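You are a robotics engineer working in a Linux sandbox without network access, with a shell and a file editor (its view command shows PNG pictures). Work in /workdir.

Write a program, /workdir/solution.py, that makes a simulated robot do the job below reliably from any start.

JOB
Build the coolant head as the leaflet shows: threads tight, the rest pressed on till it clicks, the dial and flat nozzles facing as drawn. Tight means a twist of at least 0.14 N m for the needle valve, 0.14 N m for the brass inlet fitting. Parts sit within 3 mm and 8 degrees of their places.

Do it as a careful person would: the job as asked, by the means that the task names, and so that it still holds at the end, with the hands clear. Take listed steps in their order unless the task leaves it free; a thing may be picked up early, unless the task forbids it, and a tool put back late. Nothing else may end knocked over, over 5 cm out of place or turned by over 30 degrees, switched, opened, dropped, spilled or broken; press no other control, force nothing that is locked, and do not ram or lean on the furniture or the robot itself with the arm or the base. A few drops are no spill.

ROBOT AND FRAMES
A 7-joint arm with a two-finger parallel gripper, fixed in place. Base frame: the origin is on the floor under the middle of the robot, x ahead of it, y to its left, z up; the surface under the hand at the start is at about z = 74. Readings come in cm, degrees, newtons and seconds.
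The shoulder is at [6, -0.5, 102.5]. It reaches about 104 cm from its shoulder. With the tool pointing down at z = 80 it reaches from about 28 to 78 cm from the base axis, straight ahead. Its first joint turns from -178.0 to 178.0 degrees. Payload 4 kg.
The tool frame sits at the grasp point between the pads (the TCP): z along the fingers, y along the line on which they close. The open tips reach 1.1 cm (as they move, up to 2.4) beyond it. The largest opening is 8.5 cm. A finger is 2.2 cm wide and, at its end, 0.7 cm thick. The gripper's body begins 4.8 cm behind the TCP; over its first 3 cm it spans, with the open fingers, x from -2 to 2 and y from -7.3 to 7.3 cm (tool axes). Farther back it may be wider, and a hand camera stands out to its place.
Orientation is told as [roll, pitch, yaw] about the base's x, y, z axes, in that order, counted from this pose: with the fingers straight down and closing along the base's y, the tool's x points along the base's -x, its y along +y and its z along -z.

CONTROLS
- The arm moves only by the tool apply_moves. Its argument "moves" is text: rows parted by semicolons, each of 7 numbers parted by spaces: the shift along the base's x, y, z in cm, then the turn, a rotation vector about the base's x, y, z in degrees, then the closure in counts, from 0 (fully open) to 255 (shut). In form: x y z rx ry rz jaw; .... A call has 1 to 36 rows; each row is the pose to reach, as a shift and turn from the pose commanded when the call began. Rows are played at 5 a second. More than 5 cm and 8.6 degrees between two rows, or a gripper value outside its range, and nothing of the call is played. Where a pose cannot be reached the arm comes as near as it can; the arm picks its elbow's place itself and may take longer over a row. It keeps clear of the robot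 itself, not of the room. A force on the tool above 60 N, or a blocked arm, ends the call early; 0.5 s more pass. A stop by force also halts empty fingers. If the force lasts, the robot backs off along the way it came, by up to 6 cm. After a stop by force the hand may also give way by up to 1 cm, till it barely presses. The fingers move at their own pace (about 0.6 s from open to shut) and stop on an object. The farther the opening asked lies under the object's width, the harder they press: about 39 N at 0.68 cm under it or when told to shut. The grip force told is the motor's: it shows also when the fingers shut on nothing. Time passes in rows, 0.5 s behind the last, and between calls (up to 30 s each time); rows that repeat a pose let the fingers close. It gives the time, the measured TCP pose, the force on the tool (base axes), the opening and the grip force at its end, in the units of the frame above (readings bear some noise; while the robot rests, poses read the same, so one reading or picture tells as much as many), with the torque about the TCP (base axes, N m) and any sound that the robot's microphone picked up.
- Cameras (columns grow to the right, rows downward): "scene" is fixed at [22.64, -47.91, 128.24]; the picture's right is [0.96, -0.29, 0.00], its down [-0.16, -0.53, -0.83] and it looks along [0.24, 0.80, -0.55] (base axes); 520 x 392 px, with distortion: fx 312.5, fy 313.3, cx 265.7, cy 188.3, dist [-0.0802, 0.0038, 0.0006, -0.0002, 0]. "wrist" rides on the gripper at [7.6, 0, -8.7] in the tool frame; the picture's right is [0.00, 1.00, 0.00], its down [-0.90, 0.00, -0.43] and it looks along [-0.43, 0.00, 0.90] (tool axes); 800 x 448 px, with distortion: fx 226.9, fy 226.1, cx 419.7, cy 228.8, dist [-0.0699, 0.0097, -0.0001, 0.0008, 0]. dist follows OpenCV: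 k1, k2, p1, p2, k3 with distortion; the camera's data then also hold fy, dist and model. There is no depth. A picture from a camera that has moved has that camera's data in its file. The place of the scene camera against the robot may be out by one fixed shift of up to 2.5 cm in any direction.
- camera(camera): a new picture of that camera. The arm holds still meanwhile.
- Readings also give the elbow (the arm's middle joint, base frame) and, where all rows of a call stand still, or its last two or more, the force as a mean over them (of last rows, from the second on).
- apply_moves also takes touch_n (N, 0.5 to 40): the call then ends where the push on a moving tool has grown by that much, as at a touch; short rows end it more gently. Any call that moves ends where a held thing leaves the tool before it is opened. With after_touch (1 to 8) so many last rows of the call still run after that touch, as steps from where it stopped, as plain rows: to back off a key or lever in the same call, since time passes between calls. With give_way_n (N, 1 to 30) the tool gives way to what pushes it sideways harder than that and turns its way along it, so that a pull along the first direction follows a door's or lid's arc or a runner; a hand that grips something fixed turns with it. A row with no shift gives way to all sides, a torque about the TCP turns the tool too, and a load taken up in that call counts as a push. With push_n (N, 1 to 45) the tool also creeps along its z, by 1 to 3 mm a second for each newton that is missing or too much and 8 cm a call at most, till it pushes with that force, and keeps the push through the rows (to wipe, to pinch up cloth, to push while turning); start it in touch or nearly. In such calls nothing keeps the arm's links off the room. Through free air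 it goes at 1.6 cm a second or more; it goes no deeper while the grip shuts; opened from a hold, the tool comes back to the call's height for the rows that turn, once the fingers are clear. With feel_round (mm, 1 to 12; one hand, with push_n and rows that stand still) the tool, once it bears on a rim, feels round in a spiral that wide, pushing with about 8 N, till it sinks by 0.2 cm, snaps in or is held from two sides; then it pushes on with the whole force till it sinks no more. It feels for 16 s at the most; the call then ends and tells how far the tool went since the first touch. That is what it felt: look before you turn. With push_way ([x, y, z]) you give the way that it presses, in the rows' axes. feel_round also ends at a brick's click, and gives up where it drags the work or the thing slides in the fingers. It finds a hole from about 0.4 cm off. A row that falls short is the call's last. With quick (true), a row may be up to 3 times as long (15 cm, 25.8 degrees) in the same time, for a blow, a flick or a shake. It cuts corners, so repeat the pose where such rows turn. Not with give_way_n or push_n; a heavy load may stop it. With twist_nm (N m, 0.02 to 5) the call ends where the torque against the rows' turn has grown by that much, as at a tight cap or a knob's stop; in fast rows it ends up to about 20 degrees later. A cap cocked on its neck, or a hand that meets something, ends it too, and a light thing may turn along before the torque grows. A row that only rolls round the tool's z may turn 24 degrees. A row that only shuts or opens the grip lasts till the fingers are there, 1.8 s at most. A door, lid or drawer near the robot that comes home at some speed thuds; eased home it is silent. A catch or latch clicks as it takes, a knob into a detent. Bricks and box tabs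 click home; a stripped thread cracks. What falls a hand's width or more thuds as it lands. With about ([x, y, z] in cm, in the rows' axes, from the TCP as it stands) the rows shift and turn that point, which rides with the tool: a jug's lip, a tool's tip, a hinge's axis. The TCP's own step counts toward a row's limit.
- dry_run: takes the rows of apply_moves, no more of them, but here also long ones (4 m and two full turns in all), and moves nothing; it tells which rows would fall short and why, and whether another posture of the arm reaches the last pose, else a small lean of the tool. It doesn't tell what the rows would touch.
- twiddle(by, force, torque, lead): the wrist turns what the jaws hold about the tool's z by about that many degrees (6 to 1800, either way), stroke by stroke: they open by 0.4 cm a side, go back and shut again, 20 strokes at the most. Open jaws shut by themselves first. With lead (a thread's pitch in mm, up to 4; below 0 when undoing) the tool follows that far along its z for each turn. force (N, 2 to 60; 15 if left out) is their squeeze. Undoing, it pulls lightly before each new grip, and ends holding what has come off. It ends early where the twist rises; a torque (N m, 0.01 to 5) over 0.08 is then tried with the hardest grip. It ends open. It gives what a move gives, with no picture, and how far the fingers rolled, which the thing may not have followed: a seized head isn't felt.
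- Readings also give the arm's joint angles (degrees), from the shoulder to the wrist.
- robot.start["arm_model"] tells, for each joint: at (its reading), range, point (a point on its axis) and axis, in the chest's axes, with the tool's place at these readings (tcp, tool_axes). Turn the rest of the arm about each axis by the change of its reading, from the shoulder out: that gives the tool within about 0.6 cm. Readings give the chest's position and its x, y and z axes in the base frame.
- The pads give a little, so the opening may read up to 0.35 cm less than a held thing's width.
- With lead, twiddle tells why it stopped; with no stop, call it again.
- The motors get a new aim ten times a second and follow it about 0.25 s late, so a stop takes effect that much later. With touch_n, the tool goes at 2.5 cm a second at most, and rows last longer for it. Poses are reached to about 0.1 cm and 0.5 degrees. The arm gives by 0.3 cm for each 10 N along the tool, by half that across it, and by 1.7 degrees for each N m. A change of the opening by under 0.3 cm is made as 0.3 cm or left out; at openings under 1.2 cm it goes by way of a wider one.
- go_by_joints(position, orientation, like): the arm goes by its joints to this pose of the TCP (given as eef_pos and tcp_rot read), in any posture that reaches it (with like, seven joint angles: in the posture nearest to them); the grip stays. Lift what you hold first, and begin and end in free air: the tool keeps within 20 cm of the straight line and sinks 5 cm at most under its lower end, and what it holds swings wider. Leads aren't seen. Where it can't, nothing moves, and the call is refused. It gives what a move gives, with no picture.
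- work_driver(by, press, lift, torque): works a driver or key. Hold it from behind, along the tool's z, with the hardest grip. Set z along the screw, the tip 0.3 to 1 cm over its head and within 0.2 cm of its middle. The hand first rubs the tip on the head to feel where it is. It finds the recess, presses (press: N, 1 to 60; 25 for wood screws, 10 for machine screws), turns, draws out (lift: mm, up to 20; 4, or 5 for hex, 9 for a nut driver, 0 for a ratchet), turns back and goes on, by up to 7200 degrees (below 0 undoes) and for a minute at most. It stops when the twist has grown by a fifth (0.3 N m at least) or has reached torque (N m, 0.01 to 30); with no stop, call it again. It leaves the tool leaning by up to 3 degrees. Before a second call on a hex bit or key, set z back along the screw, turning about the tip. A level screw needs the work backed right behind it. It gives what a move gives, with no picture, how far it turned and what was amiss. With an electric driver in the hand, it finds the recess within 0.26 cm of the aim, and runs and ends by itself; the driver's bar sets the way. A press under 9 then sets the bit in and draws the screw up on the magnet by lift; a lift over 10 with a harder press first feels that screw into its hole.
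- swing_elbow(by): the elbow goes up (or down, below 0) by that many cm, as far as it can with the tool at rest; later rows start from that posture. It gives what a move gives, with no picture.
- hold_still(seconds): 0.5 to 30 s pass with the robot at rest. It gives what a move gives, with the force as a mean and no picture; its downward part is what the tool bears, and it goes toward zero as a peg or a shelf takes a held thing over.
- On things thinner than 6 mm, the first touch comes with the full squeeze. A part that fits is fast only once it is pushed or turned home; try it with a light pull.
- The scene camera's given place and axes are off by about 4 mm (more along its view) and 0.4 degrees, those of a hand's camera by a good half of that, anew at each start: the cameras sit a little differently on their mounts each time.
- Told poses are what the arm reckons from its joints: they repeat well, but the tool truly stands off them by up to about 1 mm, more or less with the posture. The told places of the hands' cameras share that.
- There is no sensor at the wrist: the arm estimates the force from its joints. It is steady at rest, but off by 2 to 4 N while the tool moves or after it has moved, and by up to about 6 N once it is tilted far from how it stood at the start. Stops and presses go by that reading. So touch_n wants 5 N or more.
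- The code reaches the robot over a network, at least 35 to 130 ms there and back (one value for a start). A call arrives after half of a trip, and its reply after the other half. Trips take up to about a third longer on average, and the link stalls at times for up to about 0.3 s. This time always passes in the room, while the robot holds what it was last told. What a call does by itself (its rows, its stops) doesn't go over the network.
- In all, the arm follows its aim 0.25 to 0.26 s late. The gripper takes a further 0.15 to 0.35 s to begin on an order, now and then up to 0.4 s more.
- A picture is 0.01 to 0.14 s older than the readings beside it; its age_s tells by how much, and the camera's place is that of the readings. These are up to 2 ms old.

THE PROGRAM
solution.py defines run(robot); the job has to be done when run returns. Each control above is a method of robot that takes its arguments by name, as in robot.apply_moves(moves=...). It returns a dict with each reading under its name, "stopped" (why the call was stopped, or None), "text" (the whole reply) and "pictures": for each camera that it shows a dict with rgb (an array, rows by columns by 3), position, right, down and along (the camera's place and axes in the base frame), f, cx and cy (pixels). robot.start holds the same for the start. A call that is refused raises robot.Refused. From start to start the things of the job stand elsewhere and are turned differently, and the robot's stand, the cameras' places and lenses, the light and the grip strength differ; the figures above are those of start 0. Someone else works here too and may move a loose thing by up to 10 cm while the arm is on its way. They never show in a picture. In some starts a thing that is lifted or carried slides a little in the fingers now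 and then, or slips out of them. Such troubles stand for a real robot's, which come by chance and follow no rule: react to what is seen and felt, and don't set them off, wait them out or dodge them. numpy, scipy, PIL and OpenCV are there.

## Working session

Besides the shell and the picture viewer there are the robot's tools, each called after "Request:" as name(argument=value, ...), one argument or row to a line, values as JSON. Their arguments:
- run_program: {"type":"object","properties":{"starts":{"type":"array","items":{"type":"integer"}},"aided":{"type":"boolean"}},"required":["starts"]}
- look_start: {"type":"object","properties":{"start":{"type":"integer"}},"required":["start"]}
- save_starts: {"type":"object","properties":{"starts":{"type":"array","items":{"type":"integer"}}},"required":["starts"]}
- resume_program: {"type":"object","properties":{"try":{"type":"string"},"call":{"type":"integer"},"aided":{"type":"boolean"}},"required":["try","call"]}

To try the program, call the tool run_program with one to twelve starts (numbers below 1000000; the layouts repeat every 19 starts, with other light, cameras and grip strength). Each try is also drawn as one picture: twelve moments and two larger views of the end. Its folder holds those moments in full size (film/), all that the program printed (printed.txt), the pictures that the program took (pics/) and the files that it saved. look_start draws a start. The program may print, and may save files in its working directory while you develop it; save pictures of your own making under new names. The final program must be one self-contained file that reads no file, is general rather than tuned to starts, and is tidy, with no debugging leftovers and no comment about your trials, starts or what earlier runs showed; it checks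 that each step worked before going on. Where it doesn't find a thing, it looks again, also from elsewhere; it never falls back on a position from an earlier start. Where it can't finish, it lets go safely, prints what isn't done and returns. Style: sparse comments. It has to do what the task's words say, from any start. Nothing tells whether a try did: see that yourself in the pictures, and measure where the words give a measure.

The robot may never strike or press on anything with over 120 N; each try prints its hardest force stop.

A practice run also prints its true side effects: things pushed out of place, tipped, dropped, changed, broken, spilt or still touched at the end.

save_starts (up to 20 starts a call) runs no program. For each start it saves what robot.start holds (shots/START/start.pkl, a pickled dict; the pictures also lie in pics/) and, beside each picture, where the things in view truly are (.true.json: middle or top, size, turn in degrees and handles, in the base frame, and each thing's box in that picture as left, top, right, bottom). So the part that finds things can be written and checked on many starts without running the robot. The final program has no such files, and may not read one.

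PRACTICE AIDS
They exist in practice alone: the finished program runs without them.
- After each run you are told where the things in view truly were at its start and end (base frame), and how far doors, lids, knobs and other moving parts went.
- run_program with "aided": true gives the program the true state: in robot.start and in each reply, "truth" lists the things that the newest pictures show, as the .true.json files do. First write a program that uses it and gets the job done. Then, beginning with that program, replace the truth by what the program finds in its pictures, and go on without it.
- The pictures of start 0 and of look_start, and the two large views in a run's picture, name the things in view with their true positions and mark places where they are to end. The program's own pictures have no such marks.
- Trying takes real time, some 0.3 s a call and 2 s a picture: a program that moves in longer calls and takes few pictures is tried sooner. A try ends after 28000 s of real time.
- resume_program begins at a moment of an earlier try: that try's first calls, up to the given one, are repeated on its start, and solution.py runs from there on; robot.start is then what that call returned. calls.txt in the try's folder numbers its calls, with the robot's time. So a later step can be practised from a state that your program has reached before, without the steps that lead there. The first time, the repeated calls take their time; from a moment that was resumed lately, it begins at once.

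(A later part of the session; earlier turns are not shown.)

Request:
run_program(
  starts=[162],
)

```text
start 162: the program ran to its end; ended at 1889 s after 829 calls; force stops 0; side effects: none; picture: runs/064_start162/film.png
truly, at the start (base frame, cm): needle valve middle [58.2, 31.3, 75.1], turned 90.0 degrees; needle valve middle [45.5, 23.8, 75.1], turned -124.0 degrees; needle valve middle [41.6, 49.8, 75.1], turned 101.0 degrees; needle valve middle [67.7, 50.9, 75.1], turned -140.0 degrees; brass inlet fitting middle [42.5, 44.0, 75.2], turned 4.0 degrees; black stopper middle [71.5, 68.3, 75.0], turned 127.0 degrees; pressure gauge middle [73.3, 7.3, 75.1], turned 19.0 degrees; stub coolant hose middle [41.4, -24.1, 75.0], turned -60.0 degrees; short coolant hose middle [58.5, 5.5, 79.6], turned -101.0 degrees; medium coolant hose middle [55.8, -8.7, 81.1], turned -101.0 degrees; long coolant hose middle [57.6, 0.8, 82.5], turned -101.0 degrees; needle nozzle middle [78.9, -6.1, 74.7], turned 111.0 degrees; round nozzle middle [66.8, -20.4, 74.9], turned 169.0 degrees; flat nozzle middle [82.1, 11.9, 74.8], turned 173.0 degrees; fan nozzle middle [66.2, 21.2, 74.8], turned 153.0 degrees; hose block middle [57.6, 0.8, 75.2], turned -101.0 degrees
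truly, at the end (base frame, cm): needle valve middle [49.2, 16.9, 78.3], turned 15.0 degrees; needle valve middle [49.2, 22.3, 78.3], turned -107.0 degrees; needle valve middle [49.2, 33.1, 78.3], turned -168.0 degrees; needle valve middle [49.2, 27.7, 78.3], turned -125.0 degrees; brass inlet fitting middle [51.5, 38.5, 78.8], turned 150.0 degrees; black stopper middle [49.2, 11.5, 77.4], turned -92.0 degrees; pressure gauge middle [53.8, 11.5, 79.4], turned -90.0 degrees; stub coolant hose middle [53.8, 33.1, 79.2], turned -61.0 degrees; short coolant hose middle [53.8, 27.7, 80.7], turned 64.0 degrees; medium coolant hose middle [53.8, 22.3, 82.1], turned 109.0 degrees; long coolant hose middle [53.8, 16.9, 83.6], turned 5.0 degrees; needle nozzle middle [53.8, 33.1, 84.3], turned -171.0 degrees; round nozzle middle [53.8, 27.7, 86.3], turned 176.0 degrees; flat nozzle middle [53.7, 22.3, 89.5], turned 90.0 degrees; fan nozzle middle [53.8, 16.9, 92.3], turned -90.0 degrees; hose block middle [57.6, 0.8, 75.2], turned -101.0 degrees
trying again: on the way, the held thing left the tool; the commanded pose is now the measured one
trying again: the fan nozzle slipped out
the coolant head is built
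```

```bash
cd /workdir; cp solution.py final_064.py; cp -r src src_064; for d in runs/059_* runs/062_* runs/063_* runs/064_*; do echo $d $(stat -c '%y' $d/solution.py $d/calls.txt $d/pics/000_wrist.png $d/film.png | cut -c12-19); done
```

```text
runs/059_start147 10:00:36 00:00:00 00:00:00 00:00:00
runs/059_start148 10:00:35 00:00:00 00:00:00 00:00:00
runs/059_start150 10:00:33 00:00:00 00:00:00 00:00:00
runs/059_start151 10:01:42 00:00:00 00:00:00 00:00:00
runs/059_start152 10:00:32 00:00:00 00:00:00 00:00:00
runs/062_start118 12:12:56 00:00:00 00:00:00 00:00:00
runs/062_start137 12:12:57 00:00:00 00:00:00 00:00:00
runs/062_start156 12:12:45 00:00:00 00:00:00 00:00:00
runs/063_start157 12:29:11 00:00:00 00:00:00 00:00:00
runs/063_start158 12:27:52 00:00:00 00:00:00 00:00:00
runs/063_start159 12:27:52 00:00:00 00:00:00 00:00:00
runs/063_start160 12:28:58 00:00:00 00:00:00 00:00:00
runs/063_start161 12:27:40 00:00:00 00:00:00 00:00:00
runs/063_start162 12:27:51 00:00:00 00:00:00 00:00:00
runs/064_start162 13:26:11 00:00:00 00:00:00 00:00:00
```

Request:
run_program(
  starts=[163,164,165,166,167,168,169,170,171,175],
)

```text
start 163: the program ran to its end; ended at 1611 s after 652 calls; force stops 0; side effects: none; picture: runs/065_start163/film.png
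truly, at the start (base frame, cm): needle valve middle [63.3, 22.2, 75.1], turned 155.0 degrees; needle valve middle [74.8, 16.5, 75.1], turned 87.0 degrees; needle valve middle [67.6, 6.8, 75.1], turned 136.0 degrees; needle valve middle [72.1, 46.1, 75.1], turned 40.0 degrees; brass inlet fitting middle [48.3, 35.2, 75.2], turned 93.0 degrees; black stopper middle [41.1, 48.5, 75.0], turned -10.0 degrees; pressure gauge middle [41.2, -17.7, 75.1], turned 14.0 degrees; stub coolant hose middle [73.6, -8.2, 75.0], turned -52.0 degrees; short coolant hose middle [66.0, -8.4, 79.6], turned -91.0 degrees; medium coolant hose middle [65.9, -22.8, 81.1], turned -91.0 degrees; long coolant hose middle [66.0, -13.2, 82.5], turned -91.0 degrees; needle nozzle middle [40.4, -7.5, 74.7], turned 89.0 degrees; round nozzle middle [84.8, -21.4, 74.9], turned -73.0 degrees; flat nozzle middle [41.5, 9.7, 74.8], turned -16.0 degrees; fan nozzle middle [46.3, -7.4, 74.8], turned 160.0 degrees
truly, at the end (base frame, cm): needle valve middle [54.2, 1.9, 78.3], turned -107.0 degrees; needle valve middle [54.2, 18.1, 78.3], turned -154.0 degrees; needle valve middle [54.2, 7.3, 78.3], turned -134.0 degrees; needle valve middle [54.2, 12.7, 78.3], turned -107.0 degrees; brass inlet fitting middle [56.5, 23.5, 78.8], turned 152.0 degrees; black stopper middle [54.2, -3.5, 77.4], turned -134.0 degrees; pressure gauge middle [58.8, -3.5, 79.4], turned -90.0 degrees; stub coolant hose middle [58.8, 18.1, 79.2], turned -163.0 degrees; short coolant hose middle [58.8, 12.7, 80.7], turned 0.0 degrees; medium coolant hose middle [58.8, 7.3, 82.1], turned -77.0 degrees; long coolant hose middle [58.8, 1.9, 83.6], turned 133.0 degrees; needle nozzle middle [58.8, 18.1, 84.3], turned 150.0 degrees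; round nozzle middle [58.8, 12.7, 86.3], turned -154.0 degrees; flat nozzle middle [58.8, 7.3, 89.4], turned 90.0 degrees; fan nozzle middle [58.8, 1.9, 92.3], turned 90.0 degrees; hose block middle [66.0, -13.2, 75.2], turned -90.0 degrees
the coolant head is built

start 164: the program ran to its end; ended at 1628 s after 679 calls; force stops 0; side effects: none; picture: runs/065_start164/film.png
truly, at the start (base frame, cm): needle valve middle [43.8, 52.9, 75.1], turned 24.0 degrees; needle valve middle [42.8, 31.6, 75.1], turned 128.0 degrees; needle valve middle [51.7, 66.1, 75.1], turned 42.0 degrees; needle valve middle [61.1, 41.9, 75.1], turned 159.0 degrees; brass inlet fitting middle [48.5, 45.1, 75.2], turned -27.0 degrees; black stopper middle [41.1, 65.8, 75.0], turned 121.0 degrees; pressure gauge middle [53.5, -11.1, 75.1], turned -159.0 degrees; stub coolant hose middle [41.1, 22.2, 75.0], turned 78.0 degrees; short coolant hose middle [61.6, 6.2, 79.6], turned -90.0 degrees; medium coolant hose middle [61.6, -8.2, 81.1], turned -90.0 degrees; long coolant hose middle [61.6, 1.4, 82.5], turned -90.0 degrees; needle nozzle middle [39.7, -7.0, 74.7], turned -32.0 degrees; round nozzle middle [78.4, -2.0, 74.9], turned -48.0 degrees; flat nozzle middle [52.2, -1.5, 74.8], turned 112.0 degrees; fan nozzle middle [37.7, -18.6, 74.8], turned 5.0 degrees; valve block middle [56.0, 54.5, 75.2], turned -90.0 degrees
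truly, at the end (base frame, cm): needle valve middle [49.2, 33.1, 78.3], turned -138.0 degrees; needle valve middle [49.2, 27.7, 78.3], turned -113.0 degrees; needle valve middle [49.2, 16.9, 78.3], turned -108.0 degrees; needle valve middle [49.2, 22.3, 78.3], turned -131.0 degrees; brass inlet fitting middle [51.5, 38.5, 78.8], turned -134.0 degrees; black stopper middle [49.2, 11.5, 77.4], turned -102.0 degrees; pressure gauge middle [53.8, 11.5, 79.4], turned -89.0 degrees; stub coolant hose middle [53.8, 33.1, 79.2], turned -40.0 degrees; short coolant hose middle [53.8, 27.7, 80.7], turned 16.0 degrees; medium coolant hose middle [53.8, 22.3, 82.1], turned 119.0 degrees; long coolant hose middle [53.8, 16.9, 83.6], turned -75.0 degrees; needle nozzle middle [53.8, 33.1, 84.3], turned 179.0 degrees; round nozzle middle [53.8, 27.7, 86.3], turned 178.0 degrees; flat nozzle middle [53.8, 22.3, 89.4], turned 90.0 degrees; fan nozzle middle [53.8, 16.9, 92.3], turned 90.0 degrees; hose block middle [61.6, 1.4, 75.2], turned -90.0 degrees
the coolant head is built

start 165: the program ran to its end; ended at 1737 s after 724 calls; force stops 0; side effects: none; picture: runs/065_start165/film.png
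truly, at the start (base frame, cm): needle valve middle [42.7, 35.2, 75.1], turned 118.0 degrees; needle valve middle [63.9, 58.6, 75.1], turned 122.0 degrees; needle valve middle [45.9, 47.9, 75.1], turned 93.0 degrees; needle valve middle [46.9, 56.9, 75.1], turned 135.0 degrees; brass inlet fitting middle [55.5, 54.2, 75.2], turned -147.0 degrees; black stopper middle [56.9, 21.9, 75.0], turned -178.0 degrees; pressure gauge middle [63.6, 15.7, 75.1], turned 2.0 degrees; stub coolant hose middle [66.0, -34.6, 75.0], turned 50.0 degrees; short coolant hose middle [62.9, -2.6, 79.6], turned -96.0 degrees; medium coolant hose middle [61.3, -17.0, 81.1], turned -96.0 degrees; long coolant hose middle [62.3, -7.4, 82.5], turned -96.0 degrees; needle nozzle middle [38.5, -11.1, 74.7], turned 128.0 degrees; round nozzle middle [79.2, -15.9, 74.9], turned -17.0 degrees; flat nozzle middle [51.5, -4.6, 74.8], turned 71.0 degrees; fan nozzle middle [72.8, -6.6, 74.8], turned -7.0 degrees; hose block middle [62.3, -7.4, 75.2], turned -96.0 degrees
truly, at the end (base frame, cm): needle valve middle [49.2, 12.3, 78.3], turned -114.0 degrees; needle valve middle [49.2, 6.9, 78.3], turned -175.0 degrees; needle valve middle [49.2, 17.7, 78.3], turned -107.0 degrees; needle valve middle [49.2, 23.1, 78.3], turned -122.0 degrees; brass inlet fitting middle [51.5, 28.5, 78.8], turned -135.0 degrees; black stopper middle [49.2, 1.5, 77.4], turned -165.0 degrees; pressure gauge middle [53.8, 1.5, 79.4], turned -90.0 degrees; stub coolant hose middle [53.8, 23.1, 79.2], turned -43.0 degrees; short coolant hose middle [53.8, 17.7, 80.7], turned -6.0 degrees; medium coolant hose middle [53.8, 12.3, 82.1], turned -83.0 degrees; long coolant hose middle [53.8, 6.9, 83.6], turned -82.0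 degrees; needle nozzle middle [53.8, 23.1, 84.3], turned 149.0 degrees; round nozzle middle [53.7, 17.7, 86.3], turned -152.0 degrees; flat nozzle middle [53.8, 12.3, 89.4], turned 90.0 degrees; fan nozzle middle [53.9, 6.9, 92.3], turned 90.0 degrees; hose block middle [62.4, -7.4, 75.2], turned -96.0 degrees
the coolant head is built

start 166: the program ran to its end; ended at 1666 s after 696 calls; force stops 0; side effects: none; picture: runs/065_start166/film.png
truly, at the start (base frame, cm): needle valve middle [43.2, 41.8, 75.1], turned 119.0 degrees; needle valve middle [69.9, 14.7, 75.1], turned -54.0 degrees; needle valve middle [44.4, 35.0, 75.1], turned 146.0 degrees; needle valve middle [67.5, 40.1, 75.1], turned 70.0 degrees; brass inlet fitting middle [52.5, 46.3, 75.2], turned -95.0 degrees; black stopper middle [66.2, -1.9, 75.0], turned 93.0 degrees; pressure gauge middle [62.3, 17.7, 75.1], turned 165.0 degrees; stub coolant hose middle [38.8, 4.9, 75.0], turned -81.0 degrees; short coolant hose middle [62.1, -14.6, 79.6], turned -86.0 degrees; medium coolant hose middle [63.0, -29.0, 81.1], turned -86.0 degrees; long coolant hose middle [62.4, -19.4, 82.5], turned -86.0 degrees; needle nozzle middle [53.8, -22.8, 74.7], turned -137.0 degrees; round nozzle middle [81.1, -11.1, 74.9], turned 22.0 degrees; flat nozzle middle [53.9, -28.4, 74.8], turned -81.0 degrees; fan nozzle middle [63.4, -37.4, 74.8], turned 58.0 degrees; hose block middle [62.4, -19.4, 75.2], turned -86.0 degrees
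truly, at the end (base frame, cm): needle valve middle [49.2, 7.7, 78.3], turned -107.0 degrees; needle valve middle [49.2, -3.1, 78.3], turned -84.0 degrees; needle valve middle [49.2, 2.3, 78.3], turned -116.0 degrees; needle valve middle [49.2, 13.1, 78.3], turned 132.0 degrees; brass inlet fitting middle [51.5, 18.5, 78.8], turned -120.0 degrees; black stopper middle [49.2, -8.5, 77.4], turned -131.0 degrees; pressure gauge middle [53.8, -8.5, 79.4], turned -90.0 degrees; stub coolant hose middle [53.8, 13.1, 79.2], turned -59.0 degrees; short coolant hose middle [53.8, 7.7, 80.7], turned 4.0 degrees; medium coolant hose middle [53.8, 2.3, 82.1], turned -88.0 degrees; long coolant hose middle [53.8, -3.1, 83.6], turned 94.0 degrees; needle nozzle middle [53.8, 13.1, 84.3], turned 118.0 degrees; round nozzle middle [53.8, 7.7, 86.3], turned 100.0 degrees; flat nozzle middle [53.8, 2.3, 89.4], turned 90.0 degrees; fan nozzle middle [53.8, -3.1, 92.3], turned 90.0 degrees; hose block middle [62.4, -19.4, 75.2], turned -86.0 degrees
the coolant head is built

start 167: the program ran to its end; ended at 1807 s after 788 calls; force stops 0; side effects: none; picture: runs/065_start167/film.png
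truly, at the start (base frame, cm): needle valve middle [54.1, 57.9, 75.1], turned 64.0 degrees; needle valve middle [69.2, 32.8, 75.1], turned 85.0 degrees; needle valve middle [49.6, 34.0, 75.3], turned -96.0 degrees; needle valve middle [63.5, 46.5, 75.1], turned 124.0 degrees; brass inlet fitting middle [41.4, 35.7, 75.2], turned -138.0 degrees; black stopper middle [33.7, 36.7, 75.0], turned 60.0 degrees; pressure gauge middle [64.4, 28.1, 75.1], turned -4.0 degrees; stub coolant hose middle [57.3, -1.4, 75.0], turned -102.0 degrees; short coolant hose middle [62.0, -5.2, 79.6], turned -90.0 degrees; medium coolant hose middle [62.0, -19.6, 81.1], turned -90.0 degrees; long coolant hose middle [62.0, -10.0, 82.5], turned -90.0 degrees; needle nozzle middle [60.3, 19.2, 74.7], turned -42.0 degrees; flat nozzle middle [43.7, -22.2, 74.8], turned 142.0 degrees; fan nozzle middle [44.3, -11.0, 74.8], turned -32.0 degrees; hose block middle [62.0, -10.0, 75.2], turned -90.0 degrees
truly, at the end (base frame, cm): needle valve middle [49.2, 23.1, 78.3], turned 178.0 degrees; needle valve middle [49.2, 17.7, 78.3], turned -114.0 degrees; needle valve middle [49.2, 6.9, 78.3], turned 142.0 degrees; needle valve middle [49.2, 12.3, 78.3], turned -126.0 degrees; brass inlet fitting middle [51.5, 28.5, 78.8], turned 162.0 degrees; black stopper middle [49.2, 1.5, 77.4], turned -86.0 degrees; pressure gauge middle [53.8, 1.5, 79.4], turned -90.0 degrees; stub coolant hose middle [53.8, 23.1, 79.2], turned -138.0 degrees; short coolant hose middle [53.8, 17.7, 80.7], turned 1.0 degrees; medium coolant hose middle [53.8, 12.3, 82.1], turned -76.0 degrees; long coolant hose middle [53.8, 6.9, 83.6], turned 180.0 degrees; needle nozzle middle [53.8, 23.1, 84.3], turned 128.0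 degrees; round nozzle middle [53.7, 17.7, 86.3], turned 60.0 degrees; flat nozzle middle [53.8, 12.3, 89.4], turned 90.0 degrees; fan nozzle middle [53.8, 6.9, 92.3], turned -90.0 degrees; hose block middle [62.0, -10.0, 75.2], turned -90.0 degrees
trying again: the inlet fitting slipped out
trying again: on the way, the held thing left the tool; the commanded pose is now the measured one
trying again: on the way, stopped in row 3: the held thing left the tool; the commanded pose is now the measured one
the coolant head is built

start 168: the program ran to its end; ended at 1847 s after 769 calls; force stops 0; side effects: none; picture: runs/065_start168/film.png
truly, at the start (base frame, cm): needle valve middle [79.5, -20.9, 75.1], turned -12.0 degrees; needle valve middle [67.1, -24.2, 75.1], turned -137.0 degrees; needle valve middle [62.4, -37.3, 75.1], turned 115.0 degrees; needle valve middle [52.7, -18.5, 75.1], turned -179.0 degrees; brass inlet fitting middle [69.0, 1.9, 75.2], turned 4.0 degrees; black stopper middle [46.1, -18.9, 75.0], turned 55.0 degrees; pressure gauge middle [30.2, -35.3, 75.1], turned 17.0 degrees; stub coolant hose middle [21.8, -66.3, 75.0], turned -61.0 degrees; short coolant hose middle [43.7, -51.0, 79.6], turned -135.0 degrees; medium coolant hose middle [33.5, -61.2, 81.1], turned -135.0 degrees; long coolant hose middle [40.3, -54.4, 82.5], turned -135.0 degrees; needle nozzle middle [31.6, -51.1, 74.7], turned 162.0 degrees; round nozzle middle [57.6, -43.8, 74.9], turned -125.0 degrees; flat nozzle middle [39.9, -27.2, 74.8], turned -116.0 degrees; fan nozzle middle [23.1, -27.0, 74.8], turned 71.0 degrees; valve block middle [73.0, -5.6, 75.2], turned -133.0 degrees
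truly, at the end (base frame, cm): needle valve middle [54.7, -22.0, 78.3], turned 140.0 degrees; needle valve middle [47.0, -29.6, 78.3], turned -175.0 degrees; needle valve middle [50.8, -25.8, 78.3], turned -172.0 degrees; needle valve middle [43.2, -33.4, 78.3], turned -153.0 degrees; brass inlet fitting middle [60.1, -19.8, 78.8], turned 164.0 degrees; black stopper middle [39.4, -37.3, 77.4], turned -176.0 degrees; pressure gauge middle [42.6, -40.5, 79.4], turned -134.0 degrees; stub coolant hose middle [57.9, -25.2, 79.2], turned 111.0 degrees; short coolant hose middle [54.1, -29.1, 80.7], turned -15.0 degrees; medium coolant hose middle [50.3, -32.9, 82.1], turned 15.0 degrees; long coolant hose middle [46.5, -36.7, 83.6], turned -180.0 degrees; needle nozzle middle [57.9, -25.2, 84.3], turned 136.0 degrees; round nozzle middle [54.1, -29.0, 86.3], turned 73.0 degrees; flat nozzle middle [50.3, -32.9, 89.4], turned 45.0 degrees; fan nozzle middle [46.5, -36.7, 92.3], turned 45.0 degrees; hose block middle [40.3, -54.4, 75.2], turned -135.0 degrees
the coolant head is built

start 169: the program ran to its end; ended at 1716 s after 718 calls; force stops 0; side effects: none; picture: runs/065_start169/film.png
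truly, at the start (base frame, cm): needle valve middle [66.9, 36.0, 75.1], turned -169.0 degrees; needle valve middle [61.8, 66.3, 75.1], turned 108.0 degrees; needle valve middle [67.3, 27.7, 75.1], turned 86.0 degrees; needle valve middle [65.2, 44.6, 75.1], turned 141.0 degrees; brass inlet fitting middle [44.4, 60.4, 75.2], turned -54.0 degrees; black stopper middle [60.9, 32.8, 75.0], turned 11.0 degrees; pressure gauge middle [77.6, 6.3, 75.1], turned -8.0 degrees; stub coolant hose middle [66.5, 18.2, 75.0], turned -17.0 degrees; short coolant hose middle [61.5, 11.2, 79.6], turned -83.0 degrees; medium coolant hose middle [63.2, -3.1, 81.1], turned -83.0 degrees; long coolant hose middle [62.0, 6.4, 82.5], turned -83.0 degrees; needle nozzle middle [42.9, 9.5, 74.7], turned -171.0 degrees; round nozzle middle [44.6, 2.6, 74.9], turned 139.0 degrees; flat nozzle middle [45.0, -6.2, 74.8], turned 33.0 degrees; fan nozzle middle [51.0, -17.4, 74.8], turned 147.0 degrees; valve block middle [56.0, 54.5, 75.2], turned -90.0 degrees
truly, at the end (base frame, cm): needle valve middle [49.2, 27.7, 78.3], turned -100.0 degrees; needle valve middle [49.2, 33.1, 78.3], turned -109.0 degrees; needle valve middle [49.2, 16.9, 78.3], turned -129.0 degrees; needle valve middle [49.2, 22.3, 78.3], turned -116.0 degrees; brass inlet fitting middle [51.5, 38.5, 78.8], turned -135.0 degrees; black stopper middle [49.2, 11.5, 77.4], turned -77.0 degrees; pressure gauge middle [53.8, 11.5, 79.4], turned -90.0 degrees; stub coolant hose middle [53.8, 33.1, 79.2], turned -41.0 degrees; short coolant hose middle [53.8, 27.7, 80.7], turned 21.0 degrees; medium coolant hose middle [53.8, 22.3, 82.1], turned -44.0 degrees; long coolant hose middle [53.8, 16.9, 83.6], turned 112.0 degrees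; needle nozzle middle [53.8, 33.1, 84.3], turned 150.0 degrees; round nozzle middle [53.8, 27.7, 86.3], turned -177.0 degrees; flat nozzle middle [53.8, 22.3, 89.4], turned 90.0 degrees; fan nozzle middle [53.8, 16.9, 92.3], turned 90.0 degrees; hose block middle [62.0, 6.4, 75.2], turned -83.0 degrees
the coolant head is built

start 170: the program ran to its end; ended at 1759 s after 756 calls; force stops 0; side effects: none; picture: runs/065_start170/film.png
truly, at the start (base frame, cm): needle valve middle [44.8, 49.5, 75.1], turned 22.0 degrees; needle valve middle [61.9, 40.9, 75.1], turned -142.0 degrees; needle valve middle [60.1, 20.6, 75.1], turned -51.0 degrees; needle valve middle [46.0, 67.2, 75.1], turned 162.0 degrees; brass inlet fitting middle [65.5, 31.6, 75.2], turned 25.0 degrees; black stopper middle [60.3, 36.6, 75.0], turned -151.0 degrees; pressure gauge middle [67.5, 27.1, 75.1], turned 0.0 degrees; stub coolant hose middle [48.2, -19.2, 75.0], turned 153.0 degrees; short coolant hose middle [60.6, 0.6, 79.6], turned -88.0 degrees; medium coolant hose middle [61.1, -13.8, 81.1], turned -88.0 degrees; long coolant hose middle [60.7, -4.2, 82.5], turned -88.0 degrees; needle nozzle middle [50.4, -4.2, 74.7], turned -59.0 degrees; round nozzle middle [70.5, -14.4, 74.9], turned -119.0 degrees; flat nozzle middle [66.9, 14.0, 74.8], turned -46.0 degrees; fan nozzle middle [45.4, 7.6, 74.8], turned 10.0 degrees; valve block middle [56.0, 54.5, 75.2], turned -90.0 degrees
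truly, at the end (base frame, cm): needle valve middle [49.2, 33.1, 78.3], turned -137.0 degrees; needle valve middle [49.2, 22.3, 78.3], turned -129.0 degrees; needle valve middle [49.2, 27.7, 78.3], turned -91.0 degrees; needle valve middle [49.2, 16.9, 78.3], turned -115.0 degrees; brass inlet fitting middle [51.5, 38.5, 78.8], turned -135.0 degrees; black stopper middle [49.2, 11.5, 77.4], turned -39.0 degrees; pressure gauge middle [53.8, 11.5, 79.4], turned -90.0 degrees; stub coolant hose middle [53.8, 33.1, 79.2], turned -17.0 degrees; short coolant hose middle [53.8, 27.7, 80.7], turned 18.0 degrees; medium coolant hose middle [53.8, 22.3, 82.1], turned -58.0 degrees; long coolant hose middle [53.8, 16.9, 83.6], turned 85.0 degrees; needle nozzle middle [53.8, 33.1, 84.3], turned -165.0 degrees; round nozzle middle [53.8, 27.7, 86.3], turned -162.0 degrees; flat nozzle middle [53.8, 22.3, 89.4], turned 90.0 degrees; fan nozzle middle [53.8, 16.9, 92.3], turned 90.0 degrees; hose block middle [60.7, -4.2, 75.2], turned -88.0 degrees
trying again: the long hose cannot be put in as it is held
the coolant head is built

start 171: the program ran to its end; ended at 1592 s after 662 calls; force stops 0; side effects: none; picture: runs/065_start171/film.png
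truly, at the start (base frame, cm): needle valve middle [46.4, 34.4, 75.1], turned -153.0 degrees; needle valve middle [49.1, 22.6, 75.1], turned -143.0 degrees; needle valve middle [67.4, 28.3, 75.1], turned -86.0 degrees; needle valve middle [67.1, 20.2, 75.1], turned 118.0 degrees; brass inlet fitting middle [69.7, 36.9, 75.2], turned -151.0 degrees; black stopper middle [65.8, 13.6, 75.0], turned 24.0 degrees; pressure gauge middle [43.0, 16.0, 75.1], turned 87.0 degrees; stub coolant hose middle [53.4, -13.3, 75.0], turned -111.0 degrees; short coolant hose middle [68.3, -1.6, 79.6], turned -90.0 degrees; medium coolant hose middle [68.4, -16.0, 81.1], turned -90.0 degrees; long coolant hose middle [68.4, -6.4, 82.5], turned -90.0 degrees; needle nozzle middle [62.0, -25.1, 74.7], turned 77.0 degrees; round nozzle middle [45.1, 1.6, 74.9], turned -97.0 degrees; flat nozzle middle [42.3, -8.6, 74.8], turned -61.0 degrees; fan nozzle middle [68.9, -23.3, 74.8], turned -7.0 degrees; valve block middle [61.0, 49.5, 75.2], turned -90.0 degrees
truly, at the end (base frame, cm): needle valve middle [54.2, 28.1, 78.3], turned -104.0 degrees; needle valve middle [54.2, 11.9, 78.3], turned -108.0 degrees; needle valve middle [54.2, 22.7, 78.3], turned -146.0 degrees; needle valve middle [54.2, 17.3, 78.3], turned -135.0 degrees; brass inlet fitting middle [56.5, 33.5, 78.8], turned -135.0 degrees; black stopper middle [54.2, 6.5, 77.4], turned -86.0 degrees; pressure gauge middle [58.8, 6.5, 79.4], turned -91.0 degrees; stub coolant hose middle [58.8, 28.1, 79.2], turned -164.0 degrees; short coolant hose middle [58.8, 22.7, 80.7], turned 30.0 degrees; medium coolant hose middle [58.8, 17.3, 82.1], turned 102.0 degrees; long coolant hose middle [58.8, 11.9, 83.6], turned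 105.0 degrees; needle nozzle middle [58.8, 28.1, 84.3], turned 177.0 degrees; round nozzle middle [58.7, 22.7, 86.3], turned 172.0 degrees; flat nozzle middle [58.8, 17.3, 89.4], turned 90.0 degrees; fan nozzle middle [58.8, 11.9, 92.3], turned 90.0 degrees; hose block middle [68.4, -6.4, 75.2], turned -90.0 degrees
the coolant head is built

start 175: the program ran to its end; ended at 1826 s after 773 calls; force stops 0; side effects: none; picture: runs/065_start175/film.png
truly, at the start (base frame, cm): needle valve middle [46.7, 36.7, 75.1], turned 133.0 degrees; needle valve middle [47.1, 31.4, 75.1], turned 166.0 degrees; needle valve middle [59.2, 46.4, 75.1], turned -171.0 degrees; needle valve middle [48.6, 21.3, 75.1], turned 11.0 degrees; brass inlet fitting middle [72.4, 17.7, 75.2], turned 18.0 degrees; black stopper middle [66.9, 49.0, 75.0], turned -84.0 degrees; pressure gauge middle [63.6, -30.3, 75.1], turned -162.0 degrees; stub coolant hose middle [45.1, -14.4, 75.0], turned -77.0 degrees; short coolant hose middle [65.9, -5.5, 79.6], turned -102.0 degrees; medium coolant hose middle [62.8, -19.5, 81.1], turned -102.0 degrees; long coolant hose middle [64.8, -10.1, 82.5], turned -102.0 degrees; needle nozzle middle [53.7, -32.0, 74.7], turned 119.0 degrees; round nozzle middle [51.8, -42.8, 74.9], turned -166.0 degrees; flat nozzle middle [73.8, 7.3, 74.8], turned 103.0 degrees; fan nozzle middle [44.0, -32.5, 74.8], turned -156.0 degrees; hose block middle [64.8, -10.1, 75.2], turned -102.0 degrees
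truly, at the end (base frame, cm): needle valve middle [54.2, 2.3, 78.3], turned -130.0 degrees; needle valve middle [54.2, 7.7, 78.3], turned -119.0 degrees; needle valve middle [54.2, -3.1, 78.3], turned -129.0 degrees; needle valve middle [54.2, 13.1, 78.3], turned -118.0 degrees; brass inlet fitting middle [56.5, 18.5, 78.8], turned -21.0 degrees; black stopper middle [54.2, -8.5, 77.4], turned -170.0 degrees; pressure gauge middle [58.8, -8.5, 79.4], turned -90.0 degrees; stub coolant hose middle [58.8, 13.1, 79.2], turned -154.0 degrees; short coolant hose middle [58.8, 7.7, 80.7], turned -13.0 degrees; medium coolant hose middle [58.8, 2.3, 82.1], turned -103.0 degrees; long coolant hose middle [58.8, -3.1, 83.6], turned -103.0 degrees; needle nozzle middle [58.8, 13.1, 84.3], turned 165.0 degrees; round nozzle middle [58.8, 7.7, 86.3], turned 169.0 degrees; flat nozzle middle [58.8, 2.3, 89.4], turned 90.0 degrees; fan nozzle middle [58.8, -3.1, 92.3], turned 90.0 degrees; hose block middle [64.8, -10.1, 75.2], turned -103.0 degrees
trying again: on the way, the held thing left the tool; the commanded pose is now the measured one
the coolant head is built
```

```bash
cd /workdir; for d in runs/064_start162 runs/065_*; do cmp solution.py $d/solution.py && echo same $d; done; grep -n "open(\|pickle\|truth\|imwrite\|log(" solution.py | grep -v "np.log" ; wc -l solution.py
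```

```text
same runs/064_start162
same runs/065_start163
same runs/065_start164
same runs/065_start165
same runs/065_start166
same runs/065_start167
same runs/065_start168
same runs/065_start169
same runs/065_start170
same runs/065_start171
same runs/065_start175
2043 solution.py
```

View /workdir/runs/065_start167/film.png

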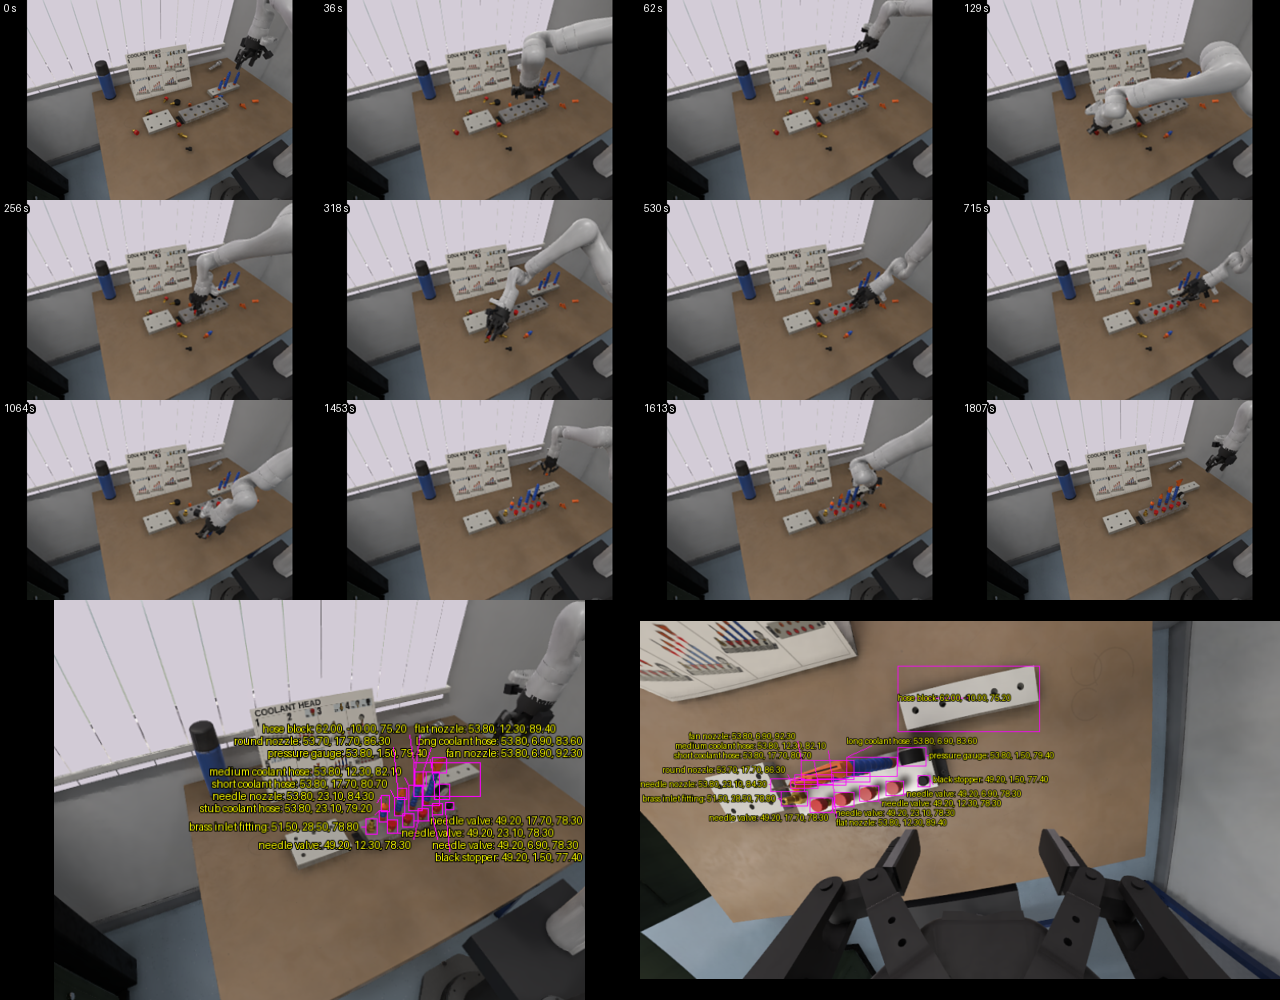

